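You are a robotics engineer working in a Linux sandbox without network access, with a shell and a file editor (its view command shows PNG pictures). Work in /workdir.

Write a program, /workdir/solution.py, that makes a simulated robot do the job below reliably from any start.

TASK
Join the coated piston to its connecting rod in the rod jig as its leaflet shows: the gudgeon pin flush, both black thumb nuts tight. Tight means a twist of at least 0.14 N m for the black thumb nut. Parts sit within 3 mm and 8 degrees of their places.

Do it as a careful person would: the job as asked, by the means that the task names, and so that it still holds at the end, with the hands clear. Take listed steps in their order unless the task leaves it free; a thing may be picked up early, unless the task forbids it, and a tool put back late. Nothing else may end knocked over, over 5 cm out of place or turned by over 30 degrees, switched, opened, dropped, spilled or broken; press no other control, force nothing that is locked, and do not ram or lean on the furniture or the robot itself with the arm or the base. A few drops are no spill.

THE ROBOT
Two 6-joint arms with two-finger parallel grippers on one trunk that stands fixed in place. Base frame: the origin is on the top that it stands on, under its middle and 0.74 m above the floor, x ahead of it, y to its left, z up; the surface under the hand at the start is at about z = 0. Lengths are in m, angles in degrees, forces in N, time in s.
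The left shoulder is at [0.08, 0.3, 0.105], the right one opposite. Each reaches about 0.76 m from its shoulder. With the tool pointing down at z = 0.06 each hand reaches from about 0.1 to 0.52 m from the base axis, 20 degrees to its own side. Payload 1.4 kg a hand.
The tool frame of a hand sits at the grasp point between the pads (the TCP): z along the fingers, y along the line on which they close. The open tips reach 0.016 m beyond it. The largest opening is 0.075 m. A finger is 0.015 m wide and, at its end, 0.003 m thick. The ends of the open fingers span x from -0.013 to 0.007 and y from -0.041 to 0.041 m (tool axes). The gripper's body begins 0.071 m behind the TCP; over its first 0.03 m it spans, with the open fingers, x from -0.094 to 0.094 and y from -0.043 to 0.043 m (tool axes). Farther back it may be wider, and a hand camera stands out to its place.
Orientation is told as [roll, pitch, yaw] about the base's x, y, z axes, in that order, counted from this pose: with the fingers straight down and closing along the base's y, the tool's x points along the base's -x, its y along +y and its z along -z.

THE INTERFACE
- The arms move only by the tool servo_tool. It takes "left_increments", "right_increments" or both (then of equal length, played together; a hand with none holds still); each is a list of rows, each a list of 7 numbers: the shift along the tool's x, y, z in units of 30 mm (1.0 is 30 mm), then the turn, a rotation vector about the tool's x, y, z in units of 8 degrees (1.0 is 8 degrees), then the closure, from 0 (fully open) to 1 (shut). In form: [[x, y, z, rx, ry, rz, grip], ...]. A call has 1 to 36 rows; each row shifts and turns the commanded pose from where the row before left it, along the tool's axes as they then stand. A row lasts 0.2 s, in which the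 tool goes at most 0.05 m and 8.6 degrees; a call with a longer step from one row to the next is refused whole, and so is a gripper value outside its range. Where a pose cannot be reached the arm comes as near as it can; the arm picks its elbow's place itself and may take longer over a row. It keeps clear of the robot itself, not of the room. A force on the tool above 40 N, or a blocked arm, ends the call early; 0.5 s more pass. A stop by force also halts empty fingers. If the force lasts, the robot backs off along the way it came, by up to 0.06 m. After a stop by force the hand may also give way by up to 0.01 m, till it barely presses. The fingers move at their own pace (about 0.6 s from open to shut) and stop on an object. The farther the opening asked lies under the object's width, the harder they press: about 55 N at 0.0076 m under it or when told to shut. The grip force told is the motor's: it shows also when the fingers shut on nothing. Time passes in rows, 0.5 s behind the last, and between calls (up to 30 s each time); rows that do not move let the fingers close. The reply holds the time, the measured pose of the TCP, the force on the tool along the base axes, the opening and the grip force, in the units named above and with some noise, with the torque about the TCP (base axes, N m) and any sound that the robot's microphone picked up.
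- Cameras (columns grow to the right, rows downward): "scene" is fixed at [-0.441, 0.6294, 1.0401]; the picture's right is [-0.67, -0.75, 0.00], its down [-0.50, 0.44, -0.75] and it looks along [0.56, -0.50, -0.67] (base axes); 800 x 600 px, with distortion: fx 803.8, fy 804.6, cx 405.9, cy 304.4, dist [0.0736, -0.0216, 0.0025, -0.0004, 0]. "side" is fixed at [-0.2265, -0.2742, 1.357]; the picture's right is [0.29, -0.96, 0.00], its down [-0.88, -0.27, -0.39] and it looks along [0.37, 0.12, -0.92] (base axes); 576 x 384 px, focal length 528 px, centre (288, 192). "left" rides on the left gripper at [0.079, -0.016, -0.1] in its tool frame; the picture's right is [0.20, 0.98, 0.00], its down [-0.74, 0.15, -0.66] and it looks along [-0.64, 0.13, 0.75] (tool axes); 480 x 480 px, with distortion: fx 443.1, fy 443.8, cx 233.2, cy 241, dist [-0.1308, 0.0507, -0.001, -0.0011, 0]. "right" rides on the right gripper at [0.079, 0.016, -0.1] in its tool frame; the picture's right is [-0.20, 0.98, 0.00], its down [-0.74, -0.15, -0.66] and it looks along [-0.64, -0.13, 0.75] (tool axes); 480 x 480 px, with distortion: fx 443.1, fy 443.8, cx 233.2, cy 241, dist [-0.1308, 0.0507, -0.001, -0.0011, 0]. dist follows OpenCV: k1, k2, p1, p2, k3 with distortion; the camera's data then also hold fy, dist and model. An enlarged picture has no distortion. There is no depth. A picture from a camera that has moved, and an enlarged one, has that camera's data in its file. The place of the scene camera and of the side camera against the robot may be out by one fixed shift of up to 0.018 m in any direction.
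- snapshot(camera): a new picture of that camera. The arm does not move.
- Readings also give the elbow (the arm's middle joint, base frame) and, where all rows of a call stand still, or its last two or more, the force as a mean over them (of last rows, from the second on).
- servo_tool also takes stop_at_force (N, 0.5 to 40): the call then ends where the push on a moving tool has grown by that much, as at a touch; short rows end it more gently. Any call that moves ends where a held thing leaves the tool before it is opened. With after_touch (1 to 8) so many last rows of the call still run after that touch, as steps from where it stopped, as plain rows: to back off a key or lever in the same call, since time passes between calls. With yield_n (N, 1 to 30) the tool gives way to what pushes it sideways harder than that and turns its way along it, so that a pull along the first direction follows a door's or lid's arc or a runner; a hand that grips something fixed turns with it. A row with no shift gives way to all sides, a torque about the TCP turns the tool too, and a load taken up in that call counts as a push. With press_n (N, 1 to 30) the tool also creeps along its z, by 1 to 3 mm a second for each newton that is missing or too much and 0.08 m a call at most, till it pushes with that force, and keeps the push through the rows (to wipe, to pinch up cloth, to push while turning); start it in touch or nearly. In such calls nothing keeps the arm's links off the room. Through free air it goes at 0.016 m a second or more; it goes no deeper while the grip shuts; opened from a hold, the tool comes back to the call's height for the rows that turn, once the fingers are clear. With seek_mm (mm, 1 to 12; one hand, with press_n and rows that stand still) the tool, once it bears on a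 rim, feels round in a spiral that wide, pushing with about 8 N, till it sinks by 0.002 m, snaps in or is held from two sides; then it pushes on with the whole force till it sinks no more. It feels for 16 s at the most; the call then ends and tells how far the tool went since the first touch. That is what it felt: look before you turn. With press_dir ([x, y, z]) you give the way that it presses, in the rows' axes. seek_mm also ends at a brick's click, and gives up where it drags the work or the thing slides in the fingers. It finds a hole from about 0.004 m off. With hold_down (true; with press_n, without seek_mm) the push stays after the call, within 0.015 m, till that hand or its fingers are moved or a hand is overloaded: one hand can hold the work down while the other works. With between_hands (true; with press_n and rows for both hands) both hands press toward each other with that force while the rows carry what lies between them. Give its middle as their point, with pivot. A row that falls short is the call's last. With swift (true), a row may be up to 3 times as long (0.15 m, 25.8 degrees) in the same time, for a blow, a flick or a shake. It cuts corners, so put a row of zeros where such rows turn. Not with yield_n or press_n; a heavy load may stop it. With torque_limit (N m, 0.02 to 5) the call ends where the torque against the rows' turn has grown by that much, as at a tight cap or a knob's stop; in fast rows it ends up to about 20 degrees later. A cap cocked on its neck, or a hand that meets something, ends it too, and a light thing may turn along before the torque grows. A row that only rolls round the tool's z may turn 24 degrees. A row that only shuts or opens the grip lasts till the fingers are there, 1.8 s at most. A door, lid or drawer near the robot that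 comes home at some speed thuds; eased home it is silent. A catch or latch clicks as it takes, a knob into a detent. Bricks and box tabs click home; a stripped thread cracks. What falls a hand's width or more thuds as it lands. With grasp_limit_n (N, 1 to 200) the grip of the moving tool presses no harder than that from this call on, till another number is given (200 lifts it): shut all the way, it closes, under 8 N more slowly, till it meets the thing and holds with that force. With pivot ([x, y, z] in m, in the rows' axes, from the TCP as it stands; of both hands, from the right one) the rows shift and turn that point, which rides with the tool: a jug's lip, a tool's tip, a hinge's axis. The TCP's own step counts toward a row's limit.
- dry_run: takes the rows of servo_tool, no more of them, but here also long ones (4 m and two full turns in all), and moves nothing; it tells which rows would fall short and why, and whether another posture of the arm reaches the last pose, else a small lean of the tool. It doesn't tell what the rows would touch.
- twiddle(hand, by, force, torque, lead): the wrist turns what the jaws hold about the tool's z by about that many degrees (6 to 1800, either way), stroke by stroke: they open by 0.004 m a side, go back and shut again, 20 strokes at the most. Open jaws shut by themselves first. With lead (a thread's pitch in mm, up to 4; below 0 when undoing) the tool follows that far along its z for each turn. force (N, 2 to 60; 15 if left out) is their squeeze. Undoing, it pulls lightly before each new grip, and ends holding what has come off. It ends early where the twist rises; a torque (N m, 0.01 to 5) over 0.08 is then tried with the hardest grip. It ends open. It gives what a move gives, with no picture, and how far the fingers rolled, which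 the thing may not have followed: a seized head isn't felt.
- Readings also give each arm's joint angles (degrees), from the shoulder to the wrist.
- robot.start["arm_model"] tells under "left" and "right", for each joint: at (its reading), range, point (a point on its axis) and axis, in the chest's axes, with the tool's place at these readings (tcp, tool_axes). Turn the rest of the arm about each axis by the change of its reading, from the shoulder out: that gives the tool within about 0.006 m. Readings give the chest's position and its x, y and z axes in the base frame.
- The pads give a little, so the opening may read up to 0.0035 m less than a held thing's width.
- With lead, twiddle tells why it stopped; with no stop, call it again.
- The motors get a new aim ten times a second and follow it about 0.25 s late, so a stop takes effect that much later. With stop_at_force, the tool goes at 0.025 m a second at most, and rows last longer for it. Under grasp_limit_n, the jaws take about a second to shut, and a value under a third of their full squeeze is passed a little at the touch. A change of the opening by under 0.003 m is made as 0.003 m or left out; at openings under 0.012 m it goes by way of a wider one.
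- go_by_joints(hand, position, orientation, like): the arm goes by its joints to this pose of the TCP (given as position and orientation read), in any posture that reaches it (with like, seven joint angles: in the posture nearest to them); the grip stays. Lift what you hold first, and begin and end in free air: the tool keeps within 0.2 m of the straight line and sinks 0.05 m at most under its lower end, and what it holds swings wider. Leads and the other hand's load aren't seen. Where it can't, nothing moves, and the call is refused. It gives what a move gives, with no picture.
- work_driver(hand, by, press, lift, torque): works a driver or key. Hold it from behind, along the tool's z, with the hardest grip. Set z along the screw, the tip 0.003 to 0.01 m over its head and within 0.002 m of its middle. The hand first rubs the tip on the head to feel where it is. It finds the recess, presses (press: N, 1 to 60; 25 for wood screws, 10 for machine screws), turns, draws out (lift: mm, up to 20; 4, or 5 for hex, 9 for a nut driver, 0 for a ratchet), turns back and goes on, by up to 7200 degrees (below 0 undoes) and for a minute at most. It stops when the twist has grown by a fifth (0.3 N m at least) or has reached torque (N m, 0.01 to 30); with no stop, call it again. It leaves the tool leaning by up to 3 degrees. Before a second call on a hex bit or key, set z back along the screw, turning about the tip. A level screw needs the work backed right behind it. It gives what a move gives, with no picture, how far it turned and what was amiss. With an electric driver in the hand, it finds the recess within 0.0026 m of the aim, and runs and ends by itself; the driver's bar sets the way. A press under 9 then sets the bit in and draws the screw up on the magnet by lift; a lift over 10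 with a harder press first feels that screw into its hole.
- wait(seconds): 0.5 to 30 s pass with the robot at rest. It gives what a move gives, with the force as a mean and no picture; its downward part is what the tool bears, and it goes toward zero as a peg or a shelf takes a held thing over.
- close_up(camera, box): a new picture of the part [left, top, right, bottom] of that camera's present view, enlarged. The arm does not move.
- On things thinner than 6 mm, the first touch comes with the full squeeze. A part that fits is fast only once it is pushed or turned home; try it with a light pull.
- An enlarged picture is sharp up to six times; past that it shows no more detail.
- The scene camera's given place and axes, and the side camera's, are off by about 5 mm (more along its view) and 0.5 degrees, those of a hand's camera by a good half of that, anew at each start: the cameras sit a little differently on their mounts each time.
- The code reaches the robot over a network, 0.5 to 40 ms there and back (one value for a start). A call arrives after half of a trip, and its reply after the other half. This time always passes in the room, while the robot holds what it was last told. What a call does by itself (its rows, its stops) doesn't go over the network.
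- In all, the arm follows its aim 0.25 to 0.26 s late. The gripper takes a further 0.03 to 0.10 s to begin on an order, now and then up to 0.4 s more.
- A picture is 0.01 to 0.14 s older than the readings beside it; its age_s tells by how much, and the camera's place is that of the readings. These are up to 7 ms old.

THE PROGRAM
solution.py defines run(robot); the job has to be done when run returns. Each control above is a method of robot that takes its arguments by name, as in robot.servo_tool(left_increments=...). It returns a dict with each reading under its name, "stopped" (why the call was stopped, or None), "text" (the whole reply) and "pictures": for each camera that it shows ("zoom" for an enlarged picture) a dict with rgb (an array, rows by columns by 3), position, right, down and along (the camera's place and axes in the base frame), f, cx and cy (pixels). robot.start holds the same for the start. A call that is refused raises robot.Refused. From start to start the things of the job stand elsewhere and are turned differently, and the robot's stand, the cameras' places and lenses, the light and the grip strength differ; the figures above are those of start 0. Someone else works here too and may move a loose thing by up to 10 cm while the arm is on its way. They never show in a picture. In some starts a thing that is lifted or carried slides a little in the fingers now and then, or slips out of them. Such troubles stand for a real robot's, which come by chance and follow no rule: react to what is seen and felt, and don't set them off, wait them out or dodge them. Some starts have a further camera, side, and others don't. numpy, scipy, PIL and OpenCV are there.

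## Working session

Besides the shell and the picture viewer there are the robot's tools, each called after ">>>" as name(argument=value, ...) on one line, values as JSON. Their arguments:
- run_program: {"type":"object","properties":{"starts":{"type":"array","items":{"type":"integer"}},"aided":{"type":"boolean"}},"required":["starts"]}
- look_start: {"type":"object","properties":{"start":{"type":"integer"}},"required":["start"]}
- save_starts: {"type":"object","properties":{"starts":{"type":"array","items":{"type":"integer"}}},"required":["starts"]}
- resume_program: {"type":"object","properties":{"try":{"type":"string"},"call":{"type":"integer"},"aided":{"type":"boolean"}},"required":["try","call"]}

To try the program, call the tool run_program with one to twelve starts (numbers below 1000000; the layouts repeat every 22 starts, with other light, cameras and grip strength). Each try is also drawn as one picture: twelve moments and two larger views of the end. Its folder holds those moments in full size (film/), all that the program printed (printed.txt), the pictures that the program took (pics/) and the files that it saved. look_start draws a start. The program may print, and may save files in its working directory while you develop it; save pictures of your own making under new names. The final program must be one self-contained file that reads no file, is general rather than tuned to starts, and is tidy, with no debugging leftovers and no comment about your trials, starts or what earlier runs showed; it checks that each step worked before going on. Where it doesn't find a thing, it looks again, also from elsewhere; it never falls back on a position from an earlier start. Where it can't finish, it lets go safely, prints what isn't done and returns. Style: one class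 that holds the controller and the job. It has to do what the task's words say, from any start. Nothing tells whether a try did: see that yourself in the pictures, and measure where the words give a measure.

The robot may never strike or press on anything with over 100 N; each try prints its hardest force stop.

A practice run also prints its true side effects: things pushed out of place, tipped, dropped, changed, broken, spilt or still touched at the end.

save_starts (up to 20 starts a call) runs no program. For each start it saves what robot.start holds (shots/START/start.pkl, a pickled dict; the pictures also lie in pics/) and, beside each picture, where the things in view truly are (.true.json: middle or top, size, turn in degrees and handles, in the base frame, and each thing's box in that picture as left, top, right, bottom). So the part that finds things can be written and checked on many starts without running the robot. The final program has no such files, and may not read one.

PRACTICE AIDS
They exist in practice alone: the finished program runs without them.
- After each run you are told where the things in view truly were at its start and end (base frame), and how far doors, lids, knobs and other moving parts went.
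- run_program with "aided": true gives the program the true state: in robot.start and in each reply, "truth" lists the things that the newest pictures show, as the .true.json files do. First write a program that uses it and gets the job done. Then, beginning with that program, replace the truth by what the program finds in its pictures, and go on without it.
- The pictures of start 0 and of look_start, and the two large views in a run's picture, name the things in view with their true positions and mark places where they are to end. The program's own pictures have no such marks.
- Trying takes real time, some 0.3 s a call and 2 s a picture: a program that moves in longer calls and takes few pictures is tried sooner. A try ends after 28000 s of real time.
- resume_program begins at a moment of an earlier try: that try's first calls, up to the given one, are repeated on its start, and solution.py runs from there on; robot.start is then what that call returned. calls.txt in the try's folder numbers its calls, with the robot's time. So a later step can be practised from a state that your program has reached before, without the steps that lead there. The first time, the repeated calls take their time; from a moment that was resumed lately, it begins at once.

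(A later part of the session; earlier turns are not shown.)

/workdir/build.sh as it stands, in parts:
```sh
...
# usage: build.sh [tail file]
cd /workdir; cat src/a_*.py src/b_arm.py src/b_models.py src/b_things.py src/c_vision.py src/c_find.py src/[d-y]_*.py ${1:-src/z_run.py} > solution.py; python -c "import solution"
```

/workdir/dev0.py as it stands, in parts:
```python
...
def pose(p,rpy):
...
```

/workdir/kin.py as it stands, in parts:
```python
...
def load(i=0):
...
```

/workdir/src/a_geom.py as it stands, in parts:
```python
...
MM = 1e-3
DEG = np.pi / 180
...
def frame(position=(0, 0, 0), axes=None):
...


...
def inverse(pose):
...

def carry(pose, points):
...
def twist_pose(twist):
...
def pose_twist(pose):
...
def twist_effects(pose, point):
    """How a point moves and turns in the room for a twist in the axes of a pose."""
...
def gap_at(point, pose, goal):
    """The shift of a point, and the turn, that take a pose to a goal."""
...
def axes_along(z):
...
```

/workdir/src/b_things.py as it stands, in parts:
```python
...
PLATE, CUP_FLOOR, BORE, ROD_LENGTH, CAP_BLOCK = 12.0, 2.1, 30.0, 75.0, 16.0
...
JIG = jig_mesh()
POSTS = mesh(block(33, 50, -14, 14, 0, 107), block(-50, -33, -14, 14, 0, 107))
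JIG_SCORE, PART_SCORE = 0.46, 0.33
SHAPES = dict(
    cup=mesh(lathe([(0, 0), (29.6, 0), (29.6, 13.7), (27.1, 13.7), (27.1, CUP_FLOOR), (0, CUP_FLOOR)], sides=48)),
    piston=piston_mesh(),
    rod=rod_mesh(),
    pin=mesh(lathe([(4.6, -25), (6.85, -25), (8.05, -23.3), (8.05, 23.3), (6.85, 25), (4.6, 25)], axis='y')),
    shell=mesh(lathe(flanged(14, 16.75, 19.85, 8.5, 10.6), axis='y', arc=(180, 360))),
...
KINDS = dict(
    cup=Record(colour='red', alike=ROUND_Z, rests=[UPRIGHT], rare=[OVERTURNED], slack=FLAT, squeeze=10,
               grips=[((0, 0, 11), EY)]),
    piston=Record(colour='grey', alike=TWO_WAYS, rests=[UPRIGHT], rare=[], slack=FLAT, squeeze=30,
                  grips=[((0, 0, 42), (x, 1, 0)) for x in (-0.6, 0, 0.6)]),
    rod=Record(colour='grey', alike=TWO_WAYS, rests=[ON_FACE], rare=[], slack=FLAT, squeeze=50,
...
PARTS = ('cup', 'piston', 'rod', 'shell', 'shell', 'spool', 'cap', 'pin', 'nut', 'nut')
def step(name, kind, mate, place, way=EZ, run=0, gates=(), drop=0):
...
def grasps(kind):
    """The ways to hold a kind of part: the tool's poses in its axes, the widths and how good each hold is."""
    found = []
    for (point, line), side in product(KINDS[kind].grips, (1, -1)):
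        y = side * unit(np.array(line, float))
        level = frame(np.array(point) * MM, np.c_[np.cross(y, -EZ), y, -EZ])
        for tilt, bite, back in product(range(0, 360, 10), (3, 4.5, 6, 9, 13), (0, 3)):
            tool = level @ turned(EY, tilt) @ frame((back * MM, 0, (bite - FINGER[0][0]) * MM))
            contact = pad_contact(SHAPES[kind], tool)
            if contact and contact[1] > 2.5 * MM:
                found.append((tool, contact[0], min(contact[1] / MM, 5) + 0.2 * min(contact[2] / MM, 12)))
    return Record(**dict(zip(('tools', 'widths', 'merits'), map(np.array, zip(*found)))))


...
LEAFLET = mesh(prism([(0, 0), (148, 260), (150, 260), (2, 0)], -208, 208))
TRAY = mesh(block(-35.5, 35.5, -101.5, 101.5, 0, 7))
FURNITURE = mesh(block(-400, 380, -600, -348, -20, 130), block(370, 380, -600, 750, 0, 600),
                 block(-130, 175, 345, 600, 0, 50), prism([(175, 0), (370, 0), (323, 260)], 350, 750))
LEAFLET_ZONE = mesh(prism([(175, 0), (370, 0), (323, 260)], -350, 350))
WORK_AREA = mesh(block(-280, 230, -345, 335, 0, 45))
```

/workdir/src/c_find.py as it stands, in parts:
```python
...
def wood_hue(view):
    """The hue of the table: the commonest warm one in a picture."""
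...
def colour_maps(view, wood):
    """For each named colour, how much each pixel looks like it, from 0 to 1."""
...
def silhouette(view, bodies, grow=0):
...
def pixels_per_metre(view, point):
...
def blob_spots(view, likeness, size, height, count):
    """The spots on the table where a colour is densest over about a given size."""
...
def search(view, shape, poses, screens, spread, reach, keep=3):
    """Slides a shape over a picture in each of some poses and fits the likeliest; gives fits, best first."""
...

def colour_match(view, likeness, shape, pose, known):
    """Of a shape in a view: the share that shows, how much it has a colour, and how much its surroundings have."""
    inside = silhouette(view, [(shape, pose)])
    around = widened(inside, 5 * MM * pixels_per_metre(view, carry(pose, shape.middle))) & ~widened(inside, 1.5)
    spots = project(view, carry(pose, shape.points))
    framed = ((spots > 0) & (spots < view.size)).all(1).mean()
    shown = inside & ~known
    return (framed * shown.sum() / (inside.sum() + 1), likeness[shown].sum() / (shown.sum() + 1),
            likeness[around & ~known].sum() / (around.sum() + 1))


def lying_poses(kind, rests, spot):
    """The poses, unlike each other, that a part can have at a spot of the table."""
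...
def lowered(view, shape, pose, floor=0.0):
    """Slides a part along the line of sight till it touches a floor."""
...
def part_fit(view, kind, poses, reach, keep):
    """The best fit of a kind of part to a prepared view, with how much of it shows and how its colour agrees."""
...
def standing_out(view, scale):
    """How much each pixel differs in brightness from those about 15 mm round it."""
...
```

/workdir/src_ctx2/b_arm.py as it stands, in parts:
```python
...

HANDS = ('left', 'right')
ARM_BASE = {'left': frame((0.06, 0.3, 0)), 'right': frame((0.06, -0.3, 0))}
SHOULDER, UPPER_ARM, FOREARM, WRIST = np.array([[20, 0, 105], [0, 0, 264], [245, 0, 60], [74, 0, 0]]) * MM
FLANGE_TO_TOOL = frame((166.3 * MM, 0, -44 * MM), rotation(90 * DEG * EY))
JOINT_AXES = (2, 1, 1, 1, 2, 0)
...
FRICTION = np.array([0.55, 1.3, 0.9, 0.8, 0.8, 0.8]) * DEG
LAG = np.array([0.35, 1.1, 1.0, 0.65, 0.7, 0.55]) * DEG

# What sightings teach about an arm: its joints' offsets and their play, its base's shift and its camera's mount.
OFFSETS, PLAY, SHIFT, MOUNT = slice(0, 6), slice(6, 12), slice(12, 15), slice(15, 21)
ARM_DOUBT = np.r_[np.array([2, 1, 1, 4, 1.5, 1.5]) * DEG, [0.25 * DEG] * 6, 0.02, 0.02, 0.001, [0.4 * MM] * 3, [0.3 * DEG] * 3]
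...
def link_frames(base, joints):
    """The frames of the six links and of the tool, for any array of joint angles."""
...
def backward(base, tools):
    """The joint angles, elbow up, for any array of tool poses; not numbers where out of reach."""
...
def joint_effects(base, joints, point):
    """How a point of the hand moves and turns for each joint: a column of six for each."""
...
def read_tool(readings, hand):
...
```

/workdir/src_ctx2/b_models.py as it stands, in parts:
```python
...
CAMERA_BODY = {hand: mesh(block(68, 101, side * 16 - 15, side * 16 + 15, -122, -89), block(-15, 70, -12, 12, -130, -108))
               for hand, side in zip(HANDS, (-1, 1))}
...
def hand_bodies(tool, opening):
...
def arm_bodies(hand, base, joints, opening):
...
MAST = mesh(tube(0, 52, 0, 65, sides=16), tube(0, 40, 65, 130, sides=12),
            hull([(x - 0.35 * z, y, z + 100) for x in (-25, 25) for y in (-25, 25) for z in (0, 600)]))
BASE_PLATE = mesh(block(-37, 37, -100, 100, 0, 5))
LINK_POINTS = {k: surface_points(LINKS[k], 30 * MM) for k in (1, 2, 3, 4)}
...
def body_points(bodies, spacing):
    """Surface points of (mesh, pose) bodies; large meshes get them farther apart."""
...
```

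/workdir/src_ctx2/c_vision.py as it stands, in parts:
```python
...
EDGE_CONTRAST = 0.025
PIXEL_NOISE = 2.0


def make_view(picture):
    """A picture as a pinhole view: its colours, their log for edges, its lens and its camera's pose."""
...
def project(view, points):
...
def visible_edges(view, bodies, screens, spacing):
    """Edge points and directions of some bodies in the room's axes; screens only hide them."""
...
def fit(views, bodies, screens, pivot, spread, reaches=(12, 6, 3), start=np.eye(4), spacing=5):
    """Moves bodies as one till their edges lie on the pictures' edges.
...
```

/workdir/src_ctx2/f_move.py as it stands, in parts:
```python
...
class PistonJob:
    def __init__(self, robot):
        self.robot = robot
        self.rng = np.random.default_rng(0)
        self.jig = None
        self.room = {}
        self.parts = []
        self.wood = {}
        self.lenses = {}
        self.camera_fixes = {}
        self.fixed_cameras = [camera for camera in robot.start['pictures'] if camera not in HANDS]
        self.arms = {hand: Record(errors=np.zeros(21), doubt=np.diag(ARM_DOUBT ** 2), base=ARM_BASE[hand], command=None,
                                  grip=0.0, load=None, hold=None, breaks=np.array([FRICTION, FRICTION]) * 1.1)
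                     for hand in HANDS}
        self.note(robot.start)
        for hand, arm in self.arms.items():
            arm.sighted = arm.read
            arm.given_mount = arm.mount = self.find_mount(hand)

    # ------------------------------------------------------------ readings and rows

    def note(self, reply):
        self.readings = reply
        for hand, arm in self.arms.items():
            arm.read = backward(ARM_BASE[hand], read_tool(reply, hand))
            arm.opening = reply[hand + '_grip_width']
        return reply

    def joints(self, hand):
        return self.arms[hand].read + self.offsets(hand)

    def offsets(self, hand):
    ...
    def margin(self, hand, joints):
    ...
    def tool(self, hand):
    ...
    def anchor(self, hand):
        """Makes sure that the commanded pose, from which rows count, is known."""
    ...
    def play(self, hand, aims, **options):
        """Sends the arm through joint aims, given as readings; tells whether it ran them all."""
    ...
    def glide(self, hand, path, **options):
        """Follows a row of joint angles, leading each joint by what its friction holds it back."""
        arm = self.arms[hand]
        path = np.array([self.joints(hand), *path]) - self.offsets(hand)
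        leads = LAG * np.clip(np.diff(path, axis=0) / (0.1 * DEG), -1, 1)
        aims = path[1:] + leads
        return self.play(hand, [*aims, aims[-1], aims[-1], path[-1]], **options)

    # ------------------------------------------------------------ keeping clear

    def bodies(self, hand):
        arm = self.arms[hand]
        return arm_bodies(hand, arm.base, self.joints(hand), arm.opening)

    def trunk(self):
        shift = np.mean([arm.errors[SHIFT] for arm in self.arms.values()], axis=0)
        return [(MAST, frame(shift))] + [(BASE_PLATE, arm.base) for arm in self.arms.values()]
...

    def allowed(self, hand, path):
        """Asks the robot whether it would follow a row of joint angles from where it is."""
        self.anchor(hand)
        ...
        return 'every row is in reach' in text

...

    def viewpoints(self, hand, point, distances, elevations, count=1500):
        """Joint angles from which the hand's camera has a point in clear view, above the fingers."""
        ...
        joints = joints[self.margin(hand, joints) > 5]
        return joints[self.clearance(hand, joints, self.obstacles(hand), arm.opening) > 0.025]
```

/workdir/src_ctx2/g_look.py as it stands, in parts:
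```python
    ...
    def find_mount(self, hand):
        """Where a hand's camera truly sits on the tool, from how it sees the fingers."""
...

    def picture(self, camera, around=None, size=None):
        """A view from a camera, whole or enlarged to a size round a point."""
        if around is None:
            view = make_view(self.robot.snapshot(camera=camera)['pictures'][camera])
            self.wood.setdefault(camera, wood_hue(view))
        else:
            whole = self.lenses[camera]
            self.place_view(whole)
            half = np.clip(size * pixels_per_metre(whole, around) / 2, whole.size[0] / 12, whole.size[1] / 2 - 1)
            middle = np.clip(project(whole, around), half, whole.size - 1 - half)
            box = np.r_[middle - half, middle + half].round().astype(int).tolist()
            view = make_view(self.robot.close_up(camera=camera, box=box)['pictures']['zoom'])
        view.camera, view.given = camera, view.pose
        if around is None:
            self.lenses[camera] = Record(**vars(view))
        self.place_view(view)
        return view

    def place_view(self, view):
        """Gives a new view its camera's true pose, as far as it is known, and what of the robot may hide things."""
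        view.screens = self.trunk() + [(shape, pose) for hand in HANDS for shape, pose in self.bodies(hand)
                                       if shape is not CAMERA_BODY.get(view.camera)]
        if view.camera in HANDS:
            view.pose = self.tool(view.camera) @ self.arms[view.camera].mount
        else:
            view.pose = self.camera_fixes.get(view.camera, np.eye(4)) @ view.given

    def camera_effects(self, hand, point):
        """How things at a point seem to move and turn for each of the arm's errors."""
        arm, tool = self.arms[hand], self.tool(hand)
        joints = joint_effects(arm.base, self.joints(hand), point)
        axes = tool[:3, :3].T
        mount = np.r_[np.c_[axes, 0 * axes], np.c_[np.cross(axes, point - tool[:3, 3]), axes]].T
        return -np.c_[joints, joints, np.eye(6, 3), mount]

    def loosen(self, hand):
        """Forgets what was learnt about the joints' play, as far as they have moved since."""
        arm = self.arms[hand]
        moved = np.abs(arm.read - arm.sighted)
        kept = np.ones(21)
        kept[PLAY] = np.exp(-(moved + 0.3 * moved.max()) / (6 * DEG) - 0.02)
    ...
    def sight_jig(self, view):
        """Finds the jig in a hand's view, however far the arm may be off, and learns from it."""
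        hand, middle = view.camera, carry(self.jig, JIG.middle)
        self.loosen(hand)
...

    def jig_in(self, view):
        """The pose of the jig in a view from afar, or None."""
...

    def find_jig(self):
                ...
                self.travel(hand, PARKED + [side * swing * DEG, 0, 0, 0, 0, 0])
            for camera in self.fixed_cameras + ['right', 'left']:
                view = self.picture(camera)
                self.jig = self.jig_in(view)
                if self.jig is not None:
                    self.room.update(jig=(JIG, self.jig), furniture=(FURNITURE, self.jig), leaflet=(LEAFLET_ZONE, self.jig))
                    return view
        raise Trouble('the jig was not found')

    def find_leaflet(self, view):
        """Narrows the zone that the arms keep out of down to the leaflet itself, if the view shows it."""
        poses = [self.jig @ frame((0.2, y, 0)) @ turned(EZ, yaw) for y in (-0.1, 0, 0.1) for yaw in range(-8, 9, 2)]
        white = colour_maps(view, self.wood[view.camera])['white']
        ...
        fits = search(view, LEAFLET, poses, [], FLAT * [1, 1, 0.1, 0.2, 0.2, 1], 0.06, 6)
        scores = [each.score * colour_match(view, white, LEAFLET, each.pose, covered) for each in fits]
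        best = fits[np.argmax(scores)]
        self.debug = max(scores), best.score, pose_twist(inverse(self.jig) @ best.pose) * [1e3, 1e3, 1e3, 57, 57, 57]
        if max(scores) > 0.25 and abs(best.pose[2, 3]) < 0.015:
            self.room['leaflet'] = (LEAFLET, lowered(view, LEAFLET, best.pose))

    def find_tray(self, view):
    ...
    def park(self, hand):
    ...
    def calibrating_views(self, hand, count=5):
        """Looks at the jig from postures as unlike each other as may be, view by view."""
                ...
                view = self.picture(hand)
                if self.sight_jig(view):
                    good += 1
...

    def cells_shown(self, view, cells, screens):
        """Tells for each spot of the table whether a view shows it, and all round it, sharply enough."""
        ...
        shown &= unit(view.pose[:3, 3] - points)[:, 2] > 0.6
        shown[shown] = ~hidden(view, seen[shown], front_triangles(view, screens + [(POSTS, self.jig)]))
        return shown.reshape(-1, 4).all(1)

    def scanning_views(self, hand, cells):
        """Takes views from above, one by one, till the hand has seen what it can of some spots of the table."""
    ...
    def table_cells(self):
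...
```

```bash
cd /workdir && sed -i 's/if contact and contact\[1\] > 2.5 \* MM:/if contact and contact[0] < 66 * MM and contact[1] > 2.5 * MM:/' src/b_things.py && python - <<'E'
s=open('src/f_move.py').read()
a=s.index("    def __init__"); b=s.index("    def joints(self")
s=s[:a]+'''    def __init__(self, robot):
        self.robot = robot
        self.rng = np.random.default_rng(0)
        self.doubt = np.zeros((0, 0))
        self.arms = {hand: Record(slot=self.allot(ARM_DOUBT), errors=np.zeros(21), base=ARM_BASE[hand], command=None,
                                  grip=0.0, load=None, hold=None, breaks=np.array([FRICTION, FRICTION]) * 1.1)
                     for hand in HANDS}
        self.fixed_cameras = {camera: Record(slot=self.allot([0.015] * 3 + [0.7 * DEG] * 3), fix=np.eye(4))
                              for camera in robot.start['pictures'] if camera not in HANDS}
        self.jig = Record(slot=self.allot([0] * 6), kind='jig', shape=JIG, pose=None)
        self.parts = [Record(slot=self.allot([0] * 6), kind=kind, shape=SHAPES[kind], pose=None) for kind in PARTS]
        self.placed = {'jig': self.jig}
        self.room, self.wood, self.lenses = {}, {}, {}
        self.note(robot.start)
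        for hand, arm in self.arms.items():
            arm.sighted = arm.read
            arm.given_mount = arm.mount = self.find_mount(hand)

    # ------------------------------------------------------------ readings and rows

    def note(self, reply):
        self.readings = reply
        for hand, arm in self.arms.items():
            arm.read = backward(ARM_BASE[hand], read_tool(reply, hand))
            arm.opening = reply[hand + '_grip_width']
            if arm.load:
                arm.load.pose = self.tool(hand) @ arm.hold
        return reply

'''+s[b:]
a=s.index("    # ------------------------------------------------------------ keeping clear"); b=s.index("    def allowed")
s=s[:a]+'''    def settle(self, hand, goal, point, tolerance):
        """Brings the tool to a pose by short pulses, each of which breaks joints loose for one small step."""
        arm, six = self.arms[hand], np.arange(6)
        for _ in range(12):
            gap = gap_at(point, self.tool(hand), goal) * FINE_WEIGHTS
            if np.linalg.norm(gap) < tolerance:
                return True
            effects = joint_effects(arm.base, self.joints(hand), point) * FINE_WEIGHTS[:, None]
            wanted = np.linalg.solve(effects.T @ effects + np.eye(6) * (tolerance / DEG) ** 2, effects.T @ gap)
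            wanted *= min(1, 0.5 * DEG / np.abs(wanted).max())
            before, side, sign = arm.read, (wanted < 0).astype(int), np.sign(wanted)
            active = np.abs(wanted) * np.linalg.norm(effects, axis=0) > tolerance / 3
            pulse = arm.breaks[side, six] + np.abs(wanted) / PULSE_GAIN
            rest = before + wanted + (arm.breaks[0] - arm.breaks[1]) / 2
            if not self.play(hand, [np.where(active, before + sign * pulse, rest), rest]):
                return False
            missed = np.abs(wanted) - sign * (arm.read - before)
            learnt = arm.breaks[side, six] + 0.5 * active * missed / PULSE_GAIN
            arm.breaks[side, six] = np.clip(learnt, -FRICTION, 3.5 * FRICTION)
        return False

    def straight(self, hand, goal, length):
        """Tool poses on the straight line to a goal, about a length apart."""
        start = self.tool(hand)
        twist = pose_twist(inverse(start) @ goal)
        count = int(np.linalg.norm(twist * FINE_WEIGHTS) / length) + 1
        return np.array([start @ twist_pose(twist * k / count) for k in range(1, count + 1)])

    def shift(self, hand, goal, length=4 * MM, **options):
        """Glides on a straight line to a pose of the tool, about a length a row."""
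        path = backward(self.arms[hand].base, self.straight(hand, goal, length))
        return (self.margin(hand, path) > -3).all() and self.glide(hand, path, **options)

    def creep(self, hand, goal, point, tolerance, length=2 * MM):
        """Goes on a straight line to a pose of the tool, settling at each step; tells whether it got there."""
        return all(self.settle(hand, pose, point, tolerance) for pose in self.straight(hand, goal, length))

    def set_grip(self, hand, opening, **options):
        arm = self.arms[hand]
        self.anchor(hand)
        arm.grip = float(np.clip(1 - opening / WIDEST, 0, 1))
        self.play(hand, [arm.command] * 3, **options)

    # ------------------------------------------------------------ keeping clear

    def bodies(self, hand):
        arm = self.arms[hand]
        return arm_bodies(hand, arm.base, self.joints(hand), arm.opening)

    def trunk(self):
        shift = np.mean([arm.errors[SHIFT] for arm in self.arms.values()], axis=0)
        return [(MAST, frame(shift))] + [(BASE_PLATE, arm.base) for arm in self.arms.values()]

    def things(self, *without):
        """The jig and the parts, as far as they have been found, as bodies."""
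        return [(thing.shape, thing.pose) for thing in [self.jig, *self.parts]
                if thing.pose is not None and not any(thing is other for other in without)]

    def obstacles(self, hand, without=None, others=None):
        """A tree of the points that a hand has to keep from; others stand for the other arm."""
        near = [*self.room.values(), *self.trunk(), *self.things(self.arms[hand].load, without)]
        far = self.bodies(OTHER[hand]) if others is None else others
        return cKDTree(np.r_[body_points(near, 2 * MM), body_points(far, 10 * MM)])

    def clearance(self, hand, joints, obstacles, opening, close=False):
        """For each set of joint angles, how far the arm keeps from obstacles, the table and itself.

        Close to the work, the fingers are taken more exactly and may come nearer to the table, and the load is left out."""
        arm = self.arms[hand]
        frames = link_frames(arm.base, np.nan_to_num(joints))
        hand_points = body_points(hand_bodies(np.eye(4), opening) + [(CAMERA_BODY[hand], np.eye(4))], (16 - 8 * close) * MM)
        if close:
            tips = body_points(hand_bodies(np.eye(4), opening)[:2], 2 * MM)
            hand_points = np.r_[hand_points, tips[tips[:, 2] > -5 * MM]]
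        elif arm.load:
            hand_points = np.r_[hand_points, body_points([(arm.load.shape, arm.hold)], 8 * MM)]
        hand_points = carry(frames[-1], hand_points)
        points = np.concatenate([hand_points] + [carry(frames[k], LINK_POINTS[k]) for k in LINK_POINTS], axis=1)
        limit = 0.012 if close else 0.03
        room = np.minimum(obstacles.query(points, distance_upper_bound=limit)[0], points[..., 2] + close * 2.5 * MM).min(1)
        own = []
        for link, length, radius in ((0, 0.14, 0.06), (1, 0.29, 0.055)):
            local = carry(inverse(frames[link]), hand_points)
            local[..., 2] -= np.clip(local[..., 2], 0, length)
            own.append(np.linalg.norm(local, axis=2).min(1) - radius)
        wrist = np.linalg.norm(frames[4][:, :2, 3] - arm.base[:2, 3], axis=1) - 0.07
        return np.min([room, *own, wrist, np.full(len(room), limit)], axis=0)

'''+s[b:]
s=s.replace('''    def viewpoints(self, hand, point, distances, elevations, count=1500):''','''    def viewpoints(self, hand, point, distances, elevations, count=1500, others=None):''')
s=s.replace("return joints[self.clearance(hand, joints, self.obstacles(hand), arm.opening) > 0.025]","return joints[self.clearance(hand, joints, self.obstacles(hand, others=others), arm.opening) > 0.025]")
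s=s.replace('''        path = np.array([self.joints(hand), *path]) - self.offsets(hand)
        leads = LAG * np.clip(np.diff(path, axis=0) / (0.1 * DEG), -1, 1)
        aims = path[1:] + leads
        return self.play(hand, [*aims, aims[-1], aims[-1], path[-1]], **options)''','''        path = np.array([self.joints(hand), *path]) - self.offsets(hand)
        moves = path[1:] - path[np.maximum(np.arange(len(path) - 1) - 1, 0)]
        aims = path[1:] + LAG * np.clip(moves / (0.1 * DEG), -1, 1)
        return self.play(hand, [*aims, aims[-1], aims[-1], path[-1]], **options)''')
open('src/f_move.py','w').write(s)
s=open('src/b_arm.py').read()
s=s.replace("HANDS = ('left', 'right')\n","HANDS = ('left', 'right')\nOTHER = {'left': 'right', 'right': 'left'}\nWIDEST = 0.075\n")
s=s.replace("\n# What sightings","PULSE_GAIN = 0.35\nFINE_WEIGHTS = np.array([1, 1, 1, 0.03, 0.03, 0.03])\n\n# What sightings")
open('src/b_arm.py','w').write(s)

s=open('src/g_look.py').read()
a=s.index("    def picture"); b=s.index("    def jig_in")
s=s[:a]+'''    def picture(self, camera, around=None, size=None):
        """A view from a camera, whole or enlarged to a size round a point."""
        self.loosen()
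        if around is None:
            view = make_view(self.robot.snapshot(camera=camera)['pictures'][camera])
            self.wood.setdefault(camera, wood_hue(view))
            self.lenses[camera] = Record(camera=camera, given=view.pose, focal=view.focal, centre=view.centre, size=view.size)
        else:
            whole = self.lenses[camera]
            self.place_view(whole)
            half = np.clip(size * pixels_per_metre(whole, around) / 2, whole.size[0] / 12, whole.size[1] / 2 - 1)
            middle = np.clip(project(whole, around), half, whole.size - 1 - half)
            box = np.r_[middle - half, middle + half].round().astype(int).tolist()
            view = make_view(self.robot.close_up(camera=camera, box=box)['pictures']['zoom'])
        view.camera, view.given = camera, view.pose
        self.place_view(view)
        return view

    def place_view(self, view):
        """Gives a new view its camera's true pose, as far as it is known, and what of the robot may hide things."""
        view.screens = self.trunk() + [(shape, pose) for hand in HANDS for shape, pose in self.bodies(hand)
                                       if shape is not CAMERA_BODY.get(view.camera)]
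        if view.camera in HANDS:
            view.pose = self.tool(view.camera) @ self.arms[view.camera].mount
        else:
            view.pose = view.given @ self.fixed_cameras[view.camera].fix

    # ------------------------------------------------------------ one Kalman filter for the arms, cameras and parts

    def allot(self, spreads):
        """Makes room in the covariance for some further errors."""
        start = len(self.doubt)
        self.doubt = block_diag(self.doubt, np.diag(np.square(spreads)))
        return slice(start, len(self.doubt))

    def tool_effects(self, hand, point):
        """How a point of a hand moves and turns for each of the errors."""
        arm, effects = self.arms[hand], np.zeros((6, len(self.doubt)))
        joints = joint_effects(arm.base, self.joints(hand), point)
        effects[:, arm.slot] = np.c_[joints, joints, np.eye(6, 3), np.zeros((6, 6))]
        return effects

    def camera_effects(self, view, point):
        if view.camera in HANDS:
            effects = self.tool_effects(view.camera, point)
            effects[:, self.arms[view.camera].slot][:, MOUNT] = twist_effects(self.tool(view.camera), point)
        else:
            effects = np.zeros((6, len(self.doubt)))
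            effects[:, self.fixed_cameras[view.camera].slot] = twist_effects(view.pose, point)
        return effects

    def thing_effects(self, thing, point):
        effects = np.zeros((6, len(self.doubt)))
        for hand, arm in self.arms.items():
            if arm.load is thing:
                effects = self.tool_effects(hand, point)
        effects[:, thing.slot] = twist_effects(thing.pose, point)
        return effects

    def loosen(self):
        """Forgets what was learnt about the joints' play, as far as they have moved since."""
        for arm in self.arms.values():
            moved = np.abs(arm.read - arm.sighted)
            if moved.max() > 0.1 * DEG:
                kept, fresh = np.ones(len(self.doubt)), np.zeros(len(self.doubt))
                kept[arm.slot][PLAY] = np.exp(-(moved + 0.3 * moved.max()) / (6 * DEG) - 0.02)
                fresh[arm.slot] = (1 - kept[arm.slot] ** 2) * ARM_DOUBT ** 2
                self.doubt = self.doubt * np.outer(kept, kept) + np.diag(fresh)
                arm.errors = arm.errors * kept[arm.slot]
                arm.sighted = arm.read
        self.note(self.readings)

    def unsettle(self, part, millimetres, degrees, axes=None, anew=False):
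        """Allows for a part having moved by about so much, along and about some axes through its middle."""
        middle = carry(part.pose, part.shape.middle)
        spread = np.r_[np.ones(3) * millimetres * MM, np.ones(3) * degrees * DEG]
        moves = np.linalg.solve(twist_effects(part.pose, middle), twist_effects(frame(middle, axes), middle)) * spread
        if anew:
            self.doubt[part.slot] = self.doubt[:, part.slot] = 0
        self.doubt[part.slot, part.slot] += moves @ moves.T

    def correct(self, change):
        for part in self.parts:
            if part.pose is not None:
                part.pose = part.pose @ twist_pose(change[part.slot])
        for camera in self.fixed_cameras.values():
            camera.fix = camera.fix @ twist_pose(change[camera.slot])
        for hand, arm in self.arms.items():
            arm.errors = arm.errors + change[arm.slot]
            arm.base = frame(arm.errors[SHIFT]) @ ARM_BASE[hand]
            arm.mount = twist_pose(arm.errors[MOUNT]) @ arm.given_mount
            if arm.load:
                arm.hold = arm.hold @ twist_pose(change[arm.load.slot])
        self.note(self.readings)

    def sight(self, view, thing):
        """Fits a thing to a view and learns from it; tells whether it was there, or None if it could not show."""
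        middle, screens = carry(thing.pose, thing.shape.middle), self.things(thing)
        scale = pixels_per_metre(view, middle)
        if len(visible_edges(view, [(thing.shape, thing.pose)], screens, 4)[0]) < max(25, 0.25 * min(scale * thing.shape.radius, 200)):
            return None
        effects = self.thing_effects(thing, middle) - self.camera_effects(view, middle)
        floor = fit_floor(view.pose[:3, 3], middle, thing.shape.radius)
        prior = effects @ self.doubt @ effects.T + floor
        result = locate(view, thing.shape, thing.pose, screens, prior, self.rng)
        if result.score < LEAST_SCORE:
            return False
        seen, unexplained = inverse(view.pose) @ result.move @ thing.pose, np.zeros(6)
        for _ in range(3):
            share = np.linalg.solve(prior, gap_at(middle, thing.pose, view.pose @ seen) - unexplained)
            unexplained += floor @ share
            self.correct(self.doubt @ effects.T @ share)
            self.place_view(view)
        gain = self.doubt @ effects.T @ np.linalg.inv(prior)
        self.doubt = self.doubt - gain @ (prior - result.covariance) @ gain.T
        return True

    def look(self, camera, things, point, size):
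        """Enlarges what lies round a point and sights the jig and some things in it; tells how that went for each."""
        view = self.picture(camera, point, size)
        self.sight(view, self.jig)
        return [self.sight(view, thing) for thing in things]

    # ------------------------------------------------------------ finding the jig and what stands round it

'''+s[b:]
s=s.replace('''                self.jig = self.jig_in(view)
                if self.jig is not None:
                    self.room.update(jig=(JIG, self.jig), furniture=(FURNITURE, self.jig), leaflet=(LEAFLET_ZONE, self.jig))
                    return view''','''                self.jig.pose = self.jig_in(view)
                if self.jig.pose is not None:
                    self.room.update(furniture=(FURNITURE, self.jig.pose), leaflet=(LEAFLET_ZONE, self.jig.pose))
                    return view''')
s=s.replace("self.fixed_cameras + ['right', 'left']","[*self.fixed_cameras, *HANDS]")
s=s.replace("self.jig @","self.jig.pose @").replace("carry(self.jig,","carry(self.jig.pose,").replace("(POSTS, self.jig)","(POSTS, self.jig.pose)")
s=s.replace("if self.sight_jig(view):","if self.sight(view, self.jig):").replace("self.sight_jig(view)","self.sight(view, self.jig)")
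s=s.replace("JIG_SCORE","LEAST_SCORE")
s=s.replace('''        scores = [each.score * colour_match(view, white, LEAFLET, each.pose, covered) for each in fits]
        best = fits[np.argmax(scores)]
        self.debug = max(scores), best.score, pose_twist(inverse(self.jig) @ best.pose) * [1e3, 1e3, 1e3, 57, 57, 57]
''','''        matches = [colour_match(view, white, LEAFLET, each.pose, covered) for each in fits]
        scores = [each.score * np.sqrt(shown) * (inside - around) for each, (shown, inside, around) in zip(fits, matches)]
        best = fits[np.argmax(scores)]
''')
open('src/g_look.py','w').write(s)
s=open('src/b_things.py').read()
s=s.replace("JIG_SCORE, PART_SCORE = 0.46, 0.33\n","")
open('src/b_things.py','w').write(s)
s=open('src/c_vision.py').read()
s=s.replace("PIXEL_NOISE = 2.0\n","PIXEL_NOISE = 2.0\nLEAST_SCORE = 0.45\n")
open('src/c_vision.py','w').write(s)
s=open('src/c_find.py').read()
s=s.replace('''def colour_match(''','''def fit_floor(eye, point, radius):
    """The covariance that even the best fit of a thing is left with, as its mesh is not exact."""
    axes = block_diag(*[axes_along(point - eye)] * 2)
    depth = np.linalg.norm(point - eye) * 0.15 * MM / radius
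    return axes @ np.diag(np.square([0.08 * MM, 0.08 * MM, depth, *np.array([0.2, 0.2, 0.1]) * MM / radius])) @ axes.T


def locate(view, shape, pose, screens, prior, rng):
    """Fits a shape whose pose has a covariance, starting from as many guesses as that calls for."""
    pivot = frame(carry(pose, shape.middle))
    scale, spread = pixels_per_metre(view, pivot[:3, 3]), np.sqrt(np.diag(prior))
    shift, turn = spread[:3].max(), np.linalg.norm(spread[3:]) * shape.radius
    starts = [np.eye(4)]
    if max(shift, turn) * scale > 3:
        twists = [np.zeros(6), *rng.multivariate_normal(np.zeros(6), prior, int(min(turn * scale, 40)))]
        poses = [pivot @ twist_pose(twist) @ inverse(pivot) @ pose for twist in twists]
        starts += [each.pose @ inverse(pose) for each in search(view, shape, poses, screens, 2 * spread, 3 * shift, 4)[:2]]
    fits = [fit([view], [(shape, pose)], screens, pivot, prior, (7, 4, 3), start, 4) for start in starts]
    return max(fits, key=lambda each: each.score - 0.002 * each.twist @ np.linalg.solve(prior, each.twist))


def colour_match(''')
open('src/c_find.py','w').write(s)
E
cat > src/h_parts.py <<'E'

    # ------------------------------------------------------------ finding the parts

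    def prepare(self, view):
        """Adds to a view its colours, and marks the pixels that show known things."""
        view.screens = view.screens + [(POSTS, self.jig.pose)] + self.things(self.jig)
        view.colours = colour_maps(view, self.wood[view.camera])
        view.known = silhouette(view, view.screens + [self.room['furniture']], 3)
        if self.room['leaflet'][0] is LEAFLET:
            view.known |= silhouette(view, [self.room['leaflet']], 3)
        plate = silhouette(view, [(JIG, self.jig.pose)], 2) & ~view.known
        if plate.any():
            lines, scale = np.zeros(plate.shape, np.uint8), pixels_per_metre(view, self.jig.pose[:3, 3])
            for spot in project(view, visible_edges(view, [(JIG, self.jig.pose)], [], 2)[0]):
                cv2.circle(lines, spot.round().astype(int), int(2 * MM * scale) + 1, 1, -1)
            differs = standing_out(view, scale) * (lines == 0)
            for colour in ('grey', 'black', 'white'):
                view.colours[colour][plate] *= differs[plate]
        for likeness in view.colours.values():
            likeness *= ~view.known

    def floors(self, shape, pose):
        """The heights that a part can rest on where it is: the table's, and the plate's or the tray's if it is over them."""
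        floors = [0.0]
        for (support, place), height in (((JIG, self.jig.pose), PLATE), (self.room.get('tray', (TRAY, None)), TRAY_HEIGHT)):
            if place is not None:
                over = np.abs(carry(inverse(place) @ pose, shape.points)[:, :2]) < support.points[:, :2].max(0) + 3 * MM
                floors += [height * MM] * int(over.all(1).any())
        return floors

    def found(self, part, view, pose):
        """Takes a fitted pose for a loose part, slid along the line of sight onto what it rests on."""
        floors, lowest = self.floors(part.shape, pose), carry(pose, part.shape.points)[:, 2].min()
        part.pose = lowered(view, part.shape, pose, min(floors, key=lambda floor: abs(floor - lowest)))
        self.unsettle(part, [4, 4, 0.7 if len(floors) == 1 else 3], [4, 4, 5], anew=True)

    def missing(self):
        return [part for part in self.parts if part.pose is None]

    def candidates(self, view, kind, rests):
        """Fits of a kind of part at those spots of the work area where a view shows its colour."""
        shape, fits = SHAPES[kind], []
        likeness = view.colours[KINDS[kind].colour] * silhouette(view, [(WORK_AREA, self.jig.pose)])
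        for spot in blob_spots(view, likeness, shape.radius, shape.radius / 2, 5):
            fits.append(part_fit(view, kind, lying_poses(kind, rests, spot), 0.7 * shape.radius, 2))
        return sorted((each for each in fits if each.shown > 0.6 and each.score > 0.3 and each.merit > 0.22),
                      key=lambda each: -each.merit)

    def identify(self, camera, part, rests, pose):
        """Enlarges a supposed part; tells whether it is that one."""
        middle = carry(pose, part.shape.middle)
        view = self.picture(camera, middle, 2 * part.shape.radius + 0.03)
        self.prepare(view)
        best = part_fit(view, part.kind, [pose] + lying_poses(part.kind, rests, middle), 0.012, 4)
        if best.score < LEAST_SCORE or best.shown < 0.7 or best.colour < 0.3:
            return False
        for kind in {other.kind for other in self.missing() if other.shape.radius > part.shape.radius}:
            rival = part_fit(view, kind, lying_poses(kind, KINDS[kind].rests, middle), 0.025, 3)
            if rival.score > LEAST_SCORE and rival.colour > 0.3 and rival.merit > 0.8 * best.merit:
                if np.linalg.norm(carry(rival.pose, SHAPES[kind].middle) - middle) < 0.6 * SHAPES[kind].radius:
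                    return False
        self.found(part, view, best.pose)
        return True

    def examine(self, view, thorough=False):
        """Finds those missing parts that a new view shows."""
        self.find_tray(view)
        self.prepare(view)
        for part in self.missing():
            rests = KINDS[part.kind].rests + KINDS[part.kind].rare * thorough
            if any(self.identify(view.camera, part, rests, each.pose) for each in self.candidates(view, part.kind, rests)[:2]):
                self.place_view(view)
                self.prepare(view)

    def scan(self, hand, cells, thorough):
        """Looks for the missing parts at some spots of the table; gives the spots that were not seen."""
        if self.missing() and len(cells):
            for view in self.scanning_views(hand, cells):
                cells = cells[~self.cells_shown(view, cells, view.screens)]
                self.examine(view, thorough)
                if not self.missing():
                    break
        return cells

    def survey(self):
        """Finds the jig, learns both arms' errors from it and finds the parts."""
        self.find_leaflet(self.find_jig())
        self.room['unseen'] = (WORK_AREA, self.jig.pose)
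        cells = self.table_cells()
        for hand in HANDS:
            for view in self.calibrating_views(hand):
                cells = cells[~self.cells_shown(view, cells, view.screens)]
                self.examine(view)
            near = cells[:, 1] > (0.05 if hand == 'left' else -1)
            cells = np.r_[cells[~near], self.scan(hand, cells[near], False)]
            self.park(hand)
        self.recover()
        del self.room['unseen']

    def recover(self):
        """Looks all over the table for the missing parts, in any turn that they can lie in."""
        cells = self.table_cells()
        for hand in HANDS[::-1]:
            if self.missing():
                cells = self.scan(hand, cells, True)
                self.park(hand)
E
sed -i 's/^TRAY = mesh(block(-35.5, 35.5, -101.5, 101.5, 0, 7))/TRAY_HEIGHT = 7\nTRAY = mesh(block(-35.5, 35.5, -101.5, 101.5, 0, TRAY_HEIGHT))/' src/b_things.py
grep -n "self.jig\b" src/g_look.py | grep -v "self.jig.pose"
```

```text
133:        self.sight(view, self.jig)
196:                if self.sight(view, self.jig):
227:                self.sight(view, self.jig)
```

```bash
cd /workdir && head -12 runs/013_start0/calls.txt | cut -c1-200; wc -l runs/013_start0/calls.txt; ls runs/013_start0 runs/013_start0/film; ls runs/013_start0/pics | wc -l; df -h /workdir | tail -1
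```

```text
1 0.9 s go_by_joints
2 3.2 s servo_tool
3 4.0 s go_by_joints
4 6.5 s servo_tool
5 6.5 s snapshot
6 10.9 s servo_tool
7 10.9 s snapshot
8 18.2 s servo_tool
9 18.2 s snapshot
10 18.5 s close_up
11 18.9 s close_up
12 19.1 s close_up
74 runs/013_start0/calls.txt
runs/013_start0:
calls.txt
film
film.png
pics
printed.txt
solution.py
survey.pkl

runs/013_start0/film:
00_0s.png
01_6s.png
02_18s.png
03_37s.png
04_56s.png
05_70s.png
06_80s.png
07_99s.png
08_113s.png
09_155s.png
10_168s.png
11_188s.png
98
/dev/vda        252G  2.5G   79G   4% /
```

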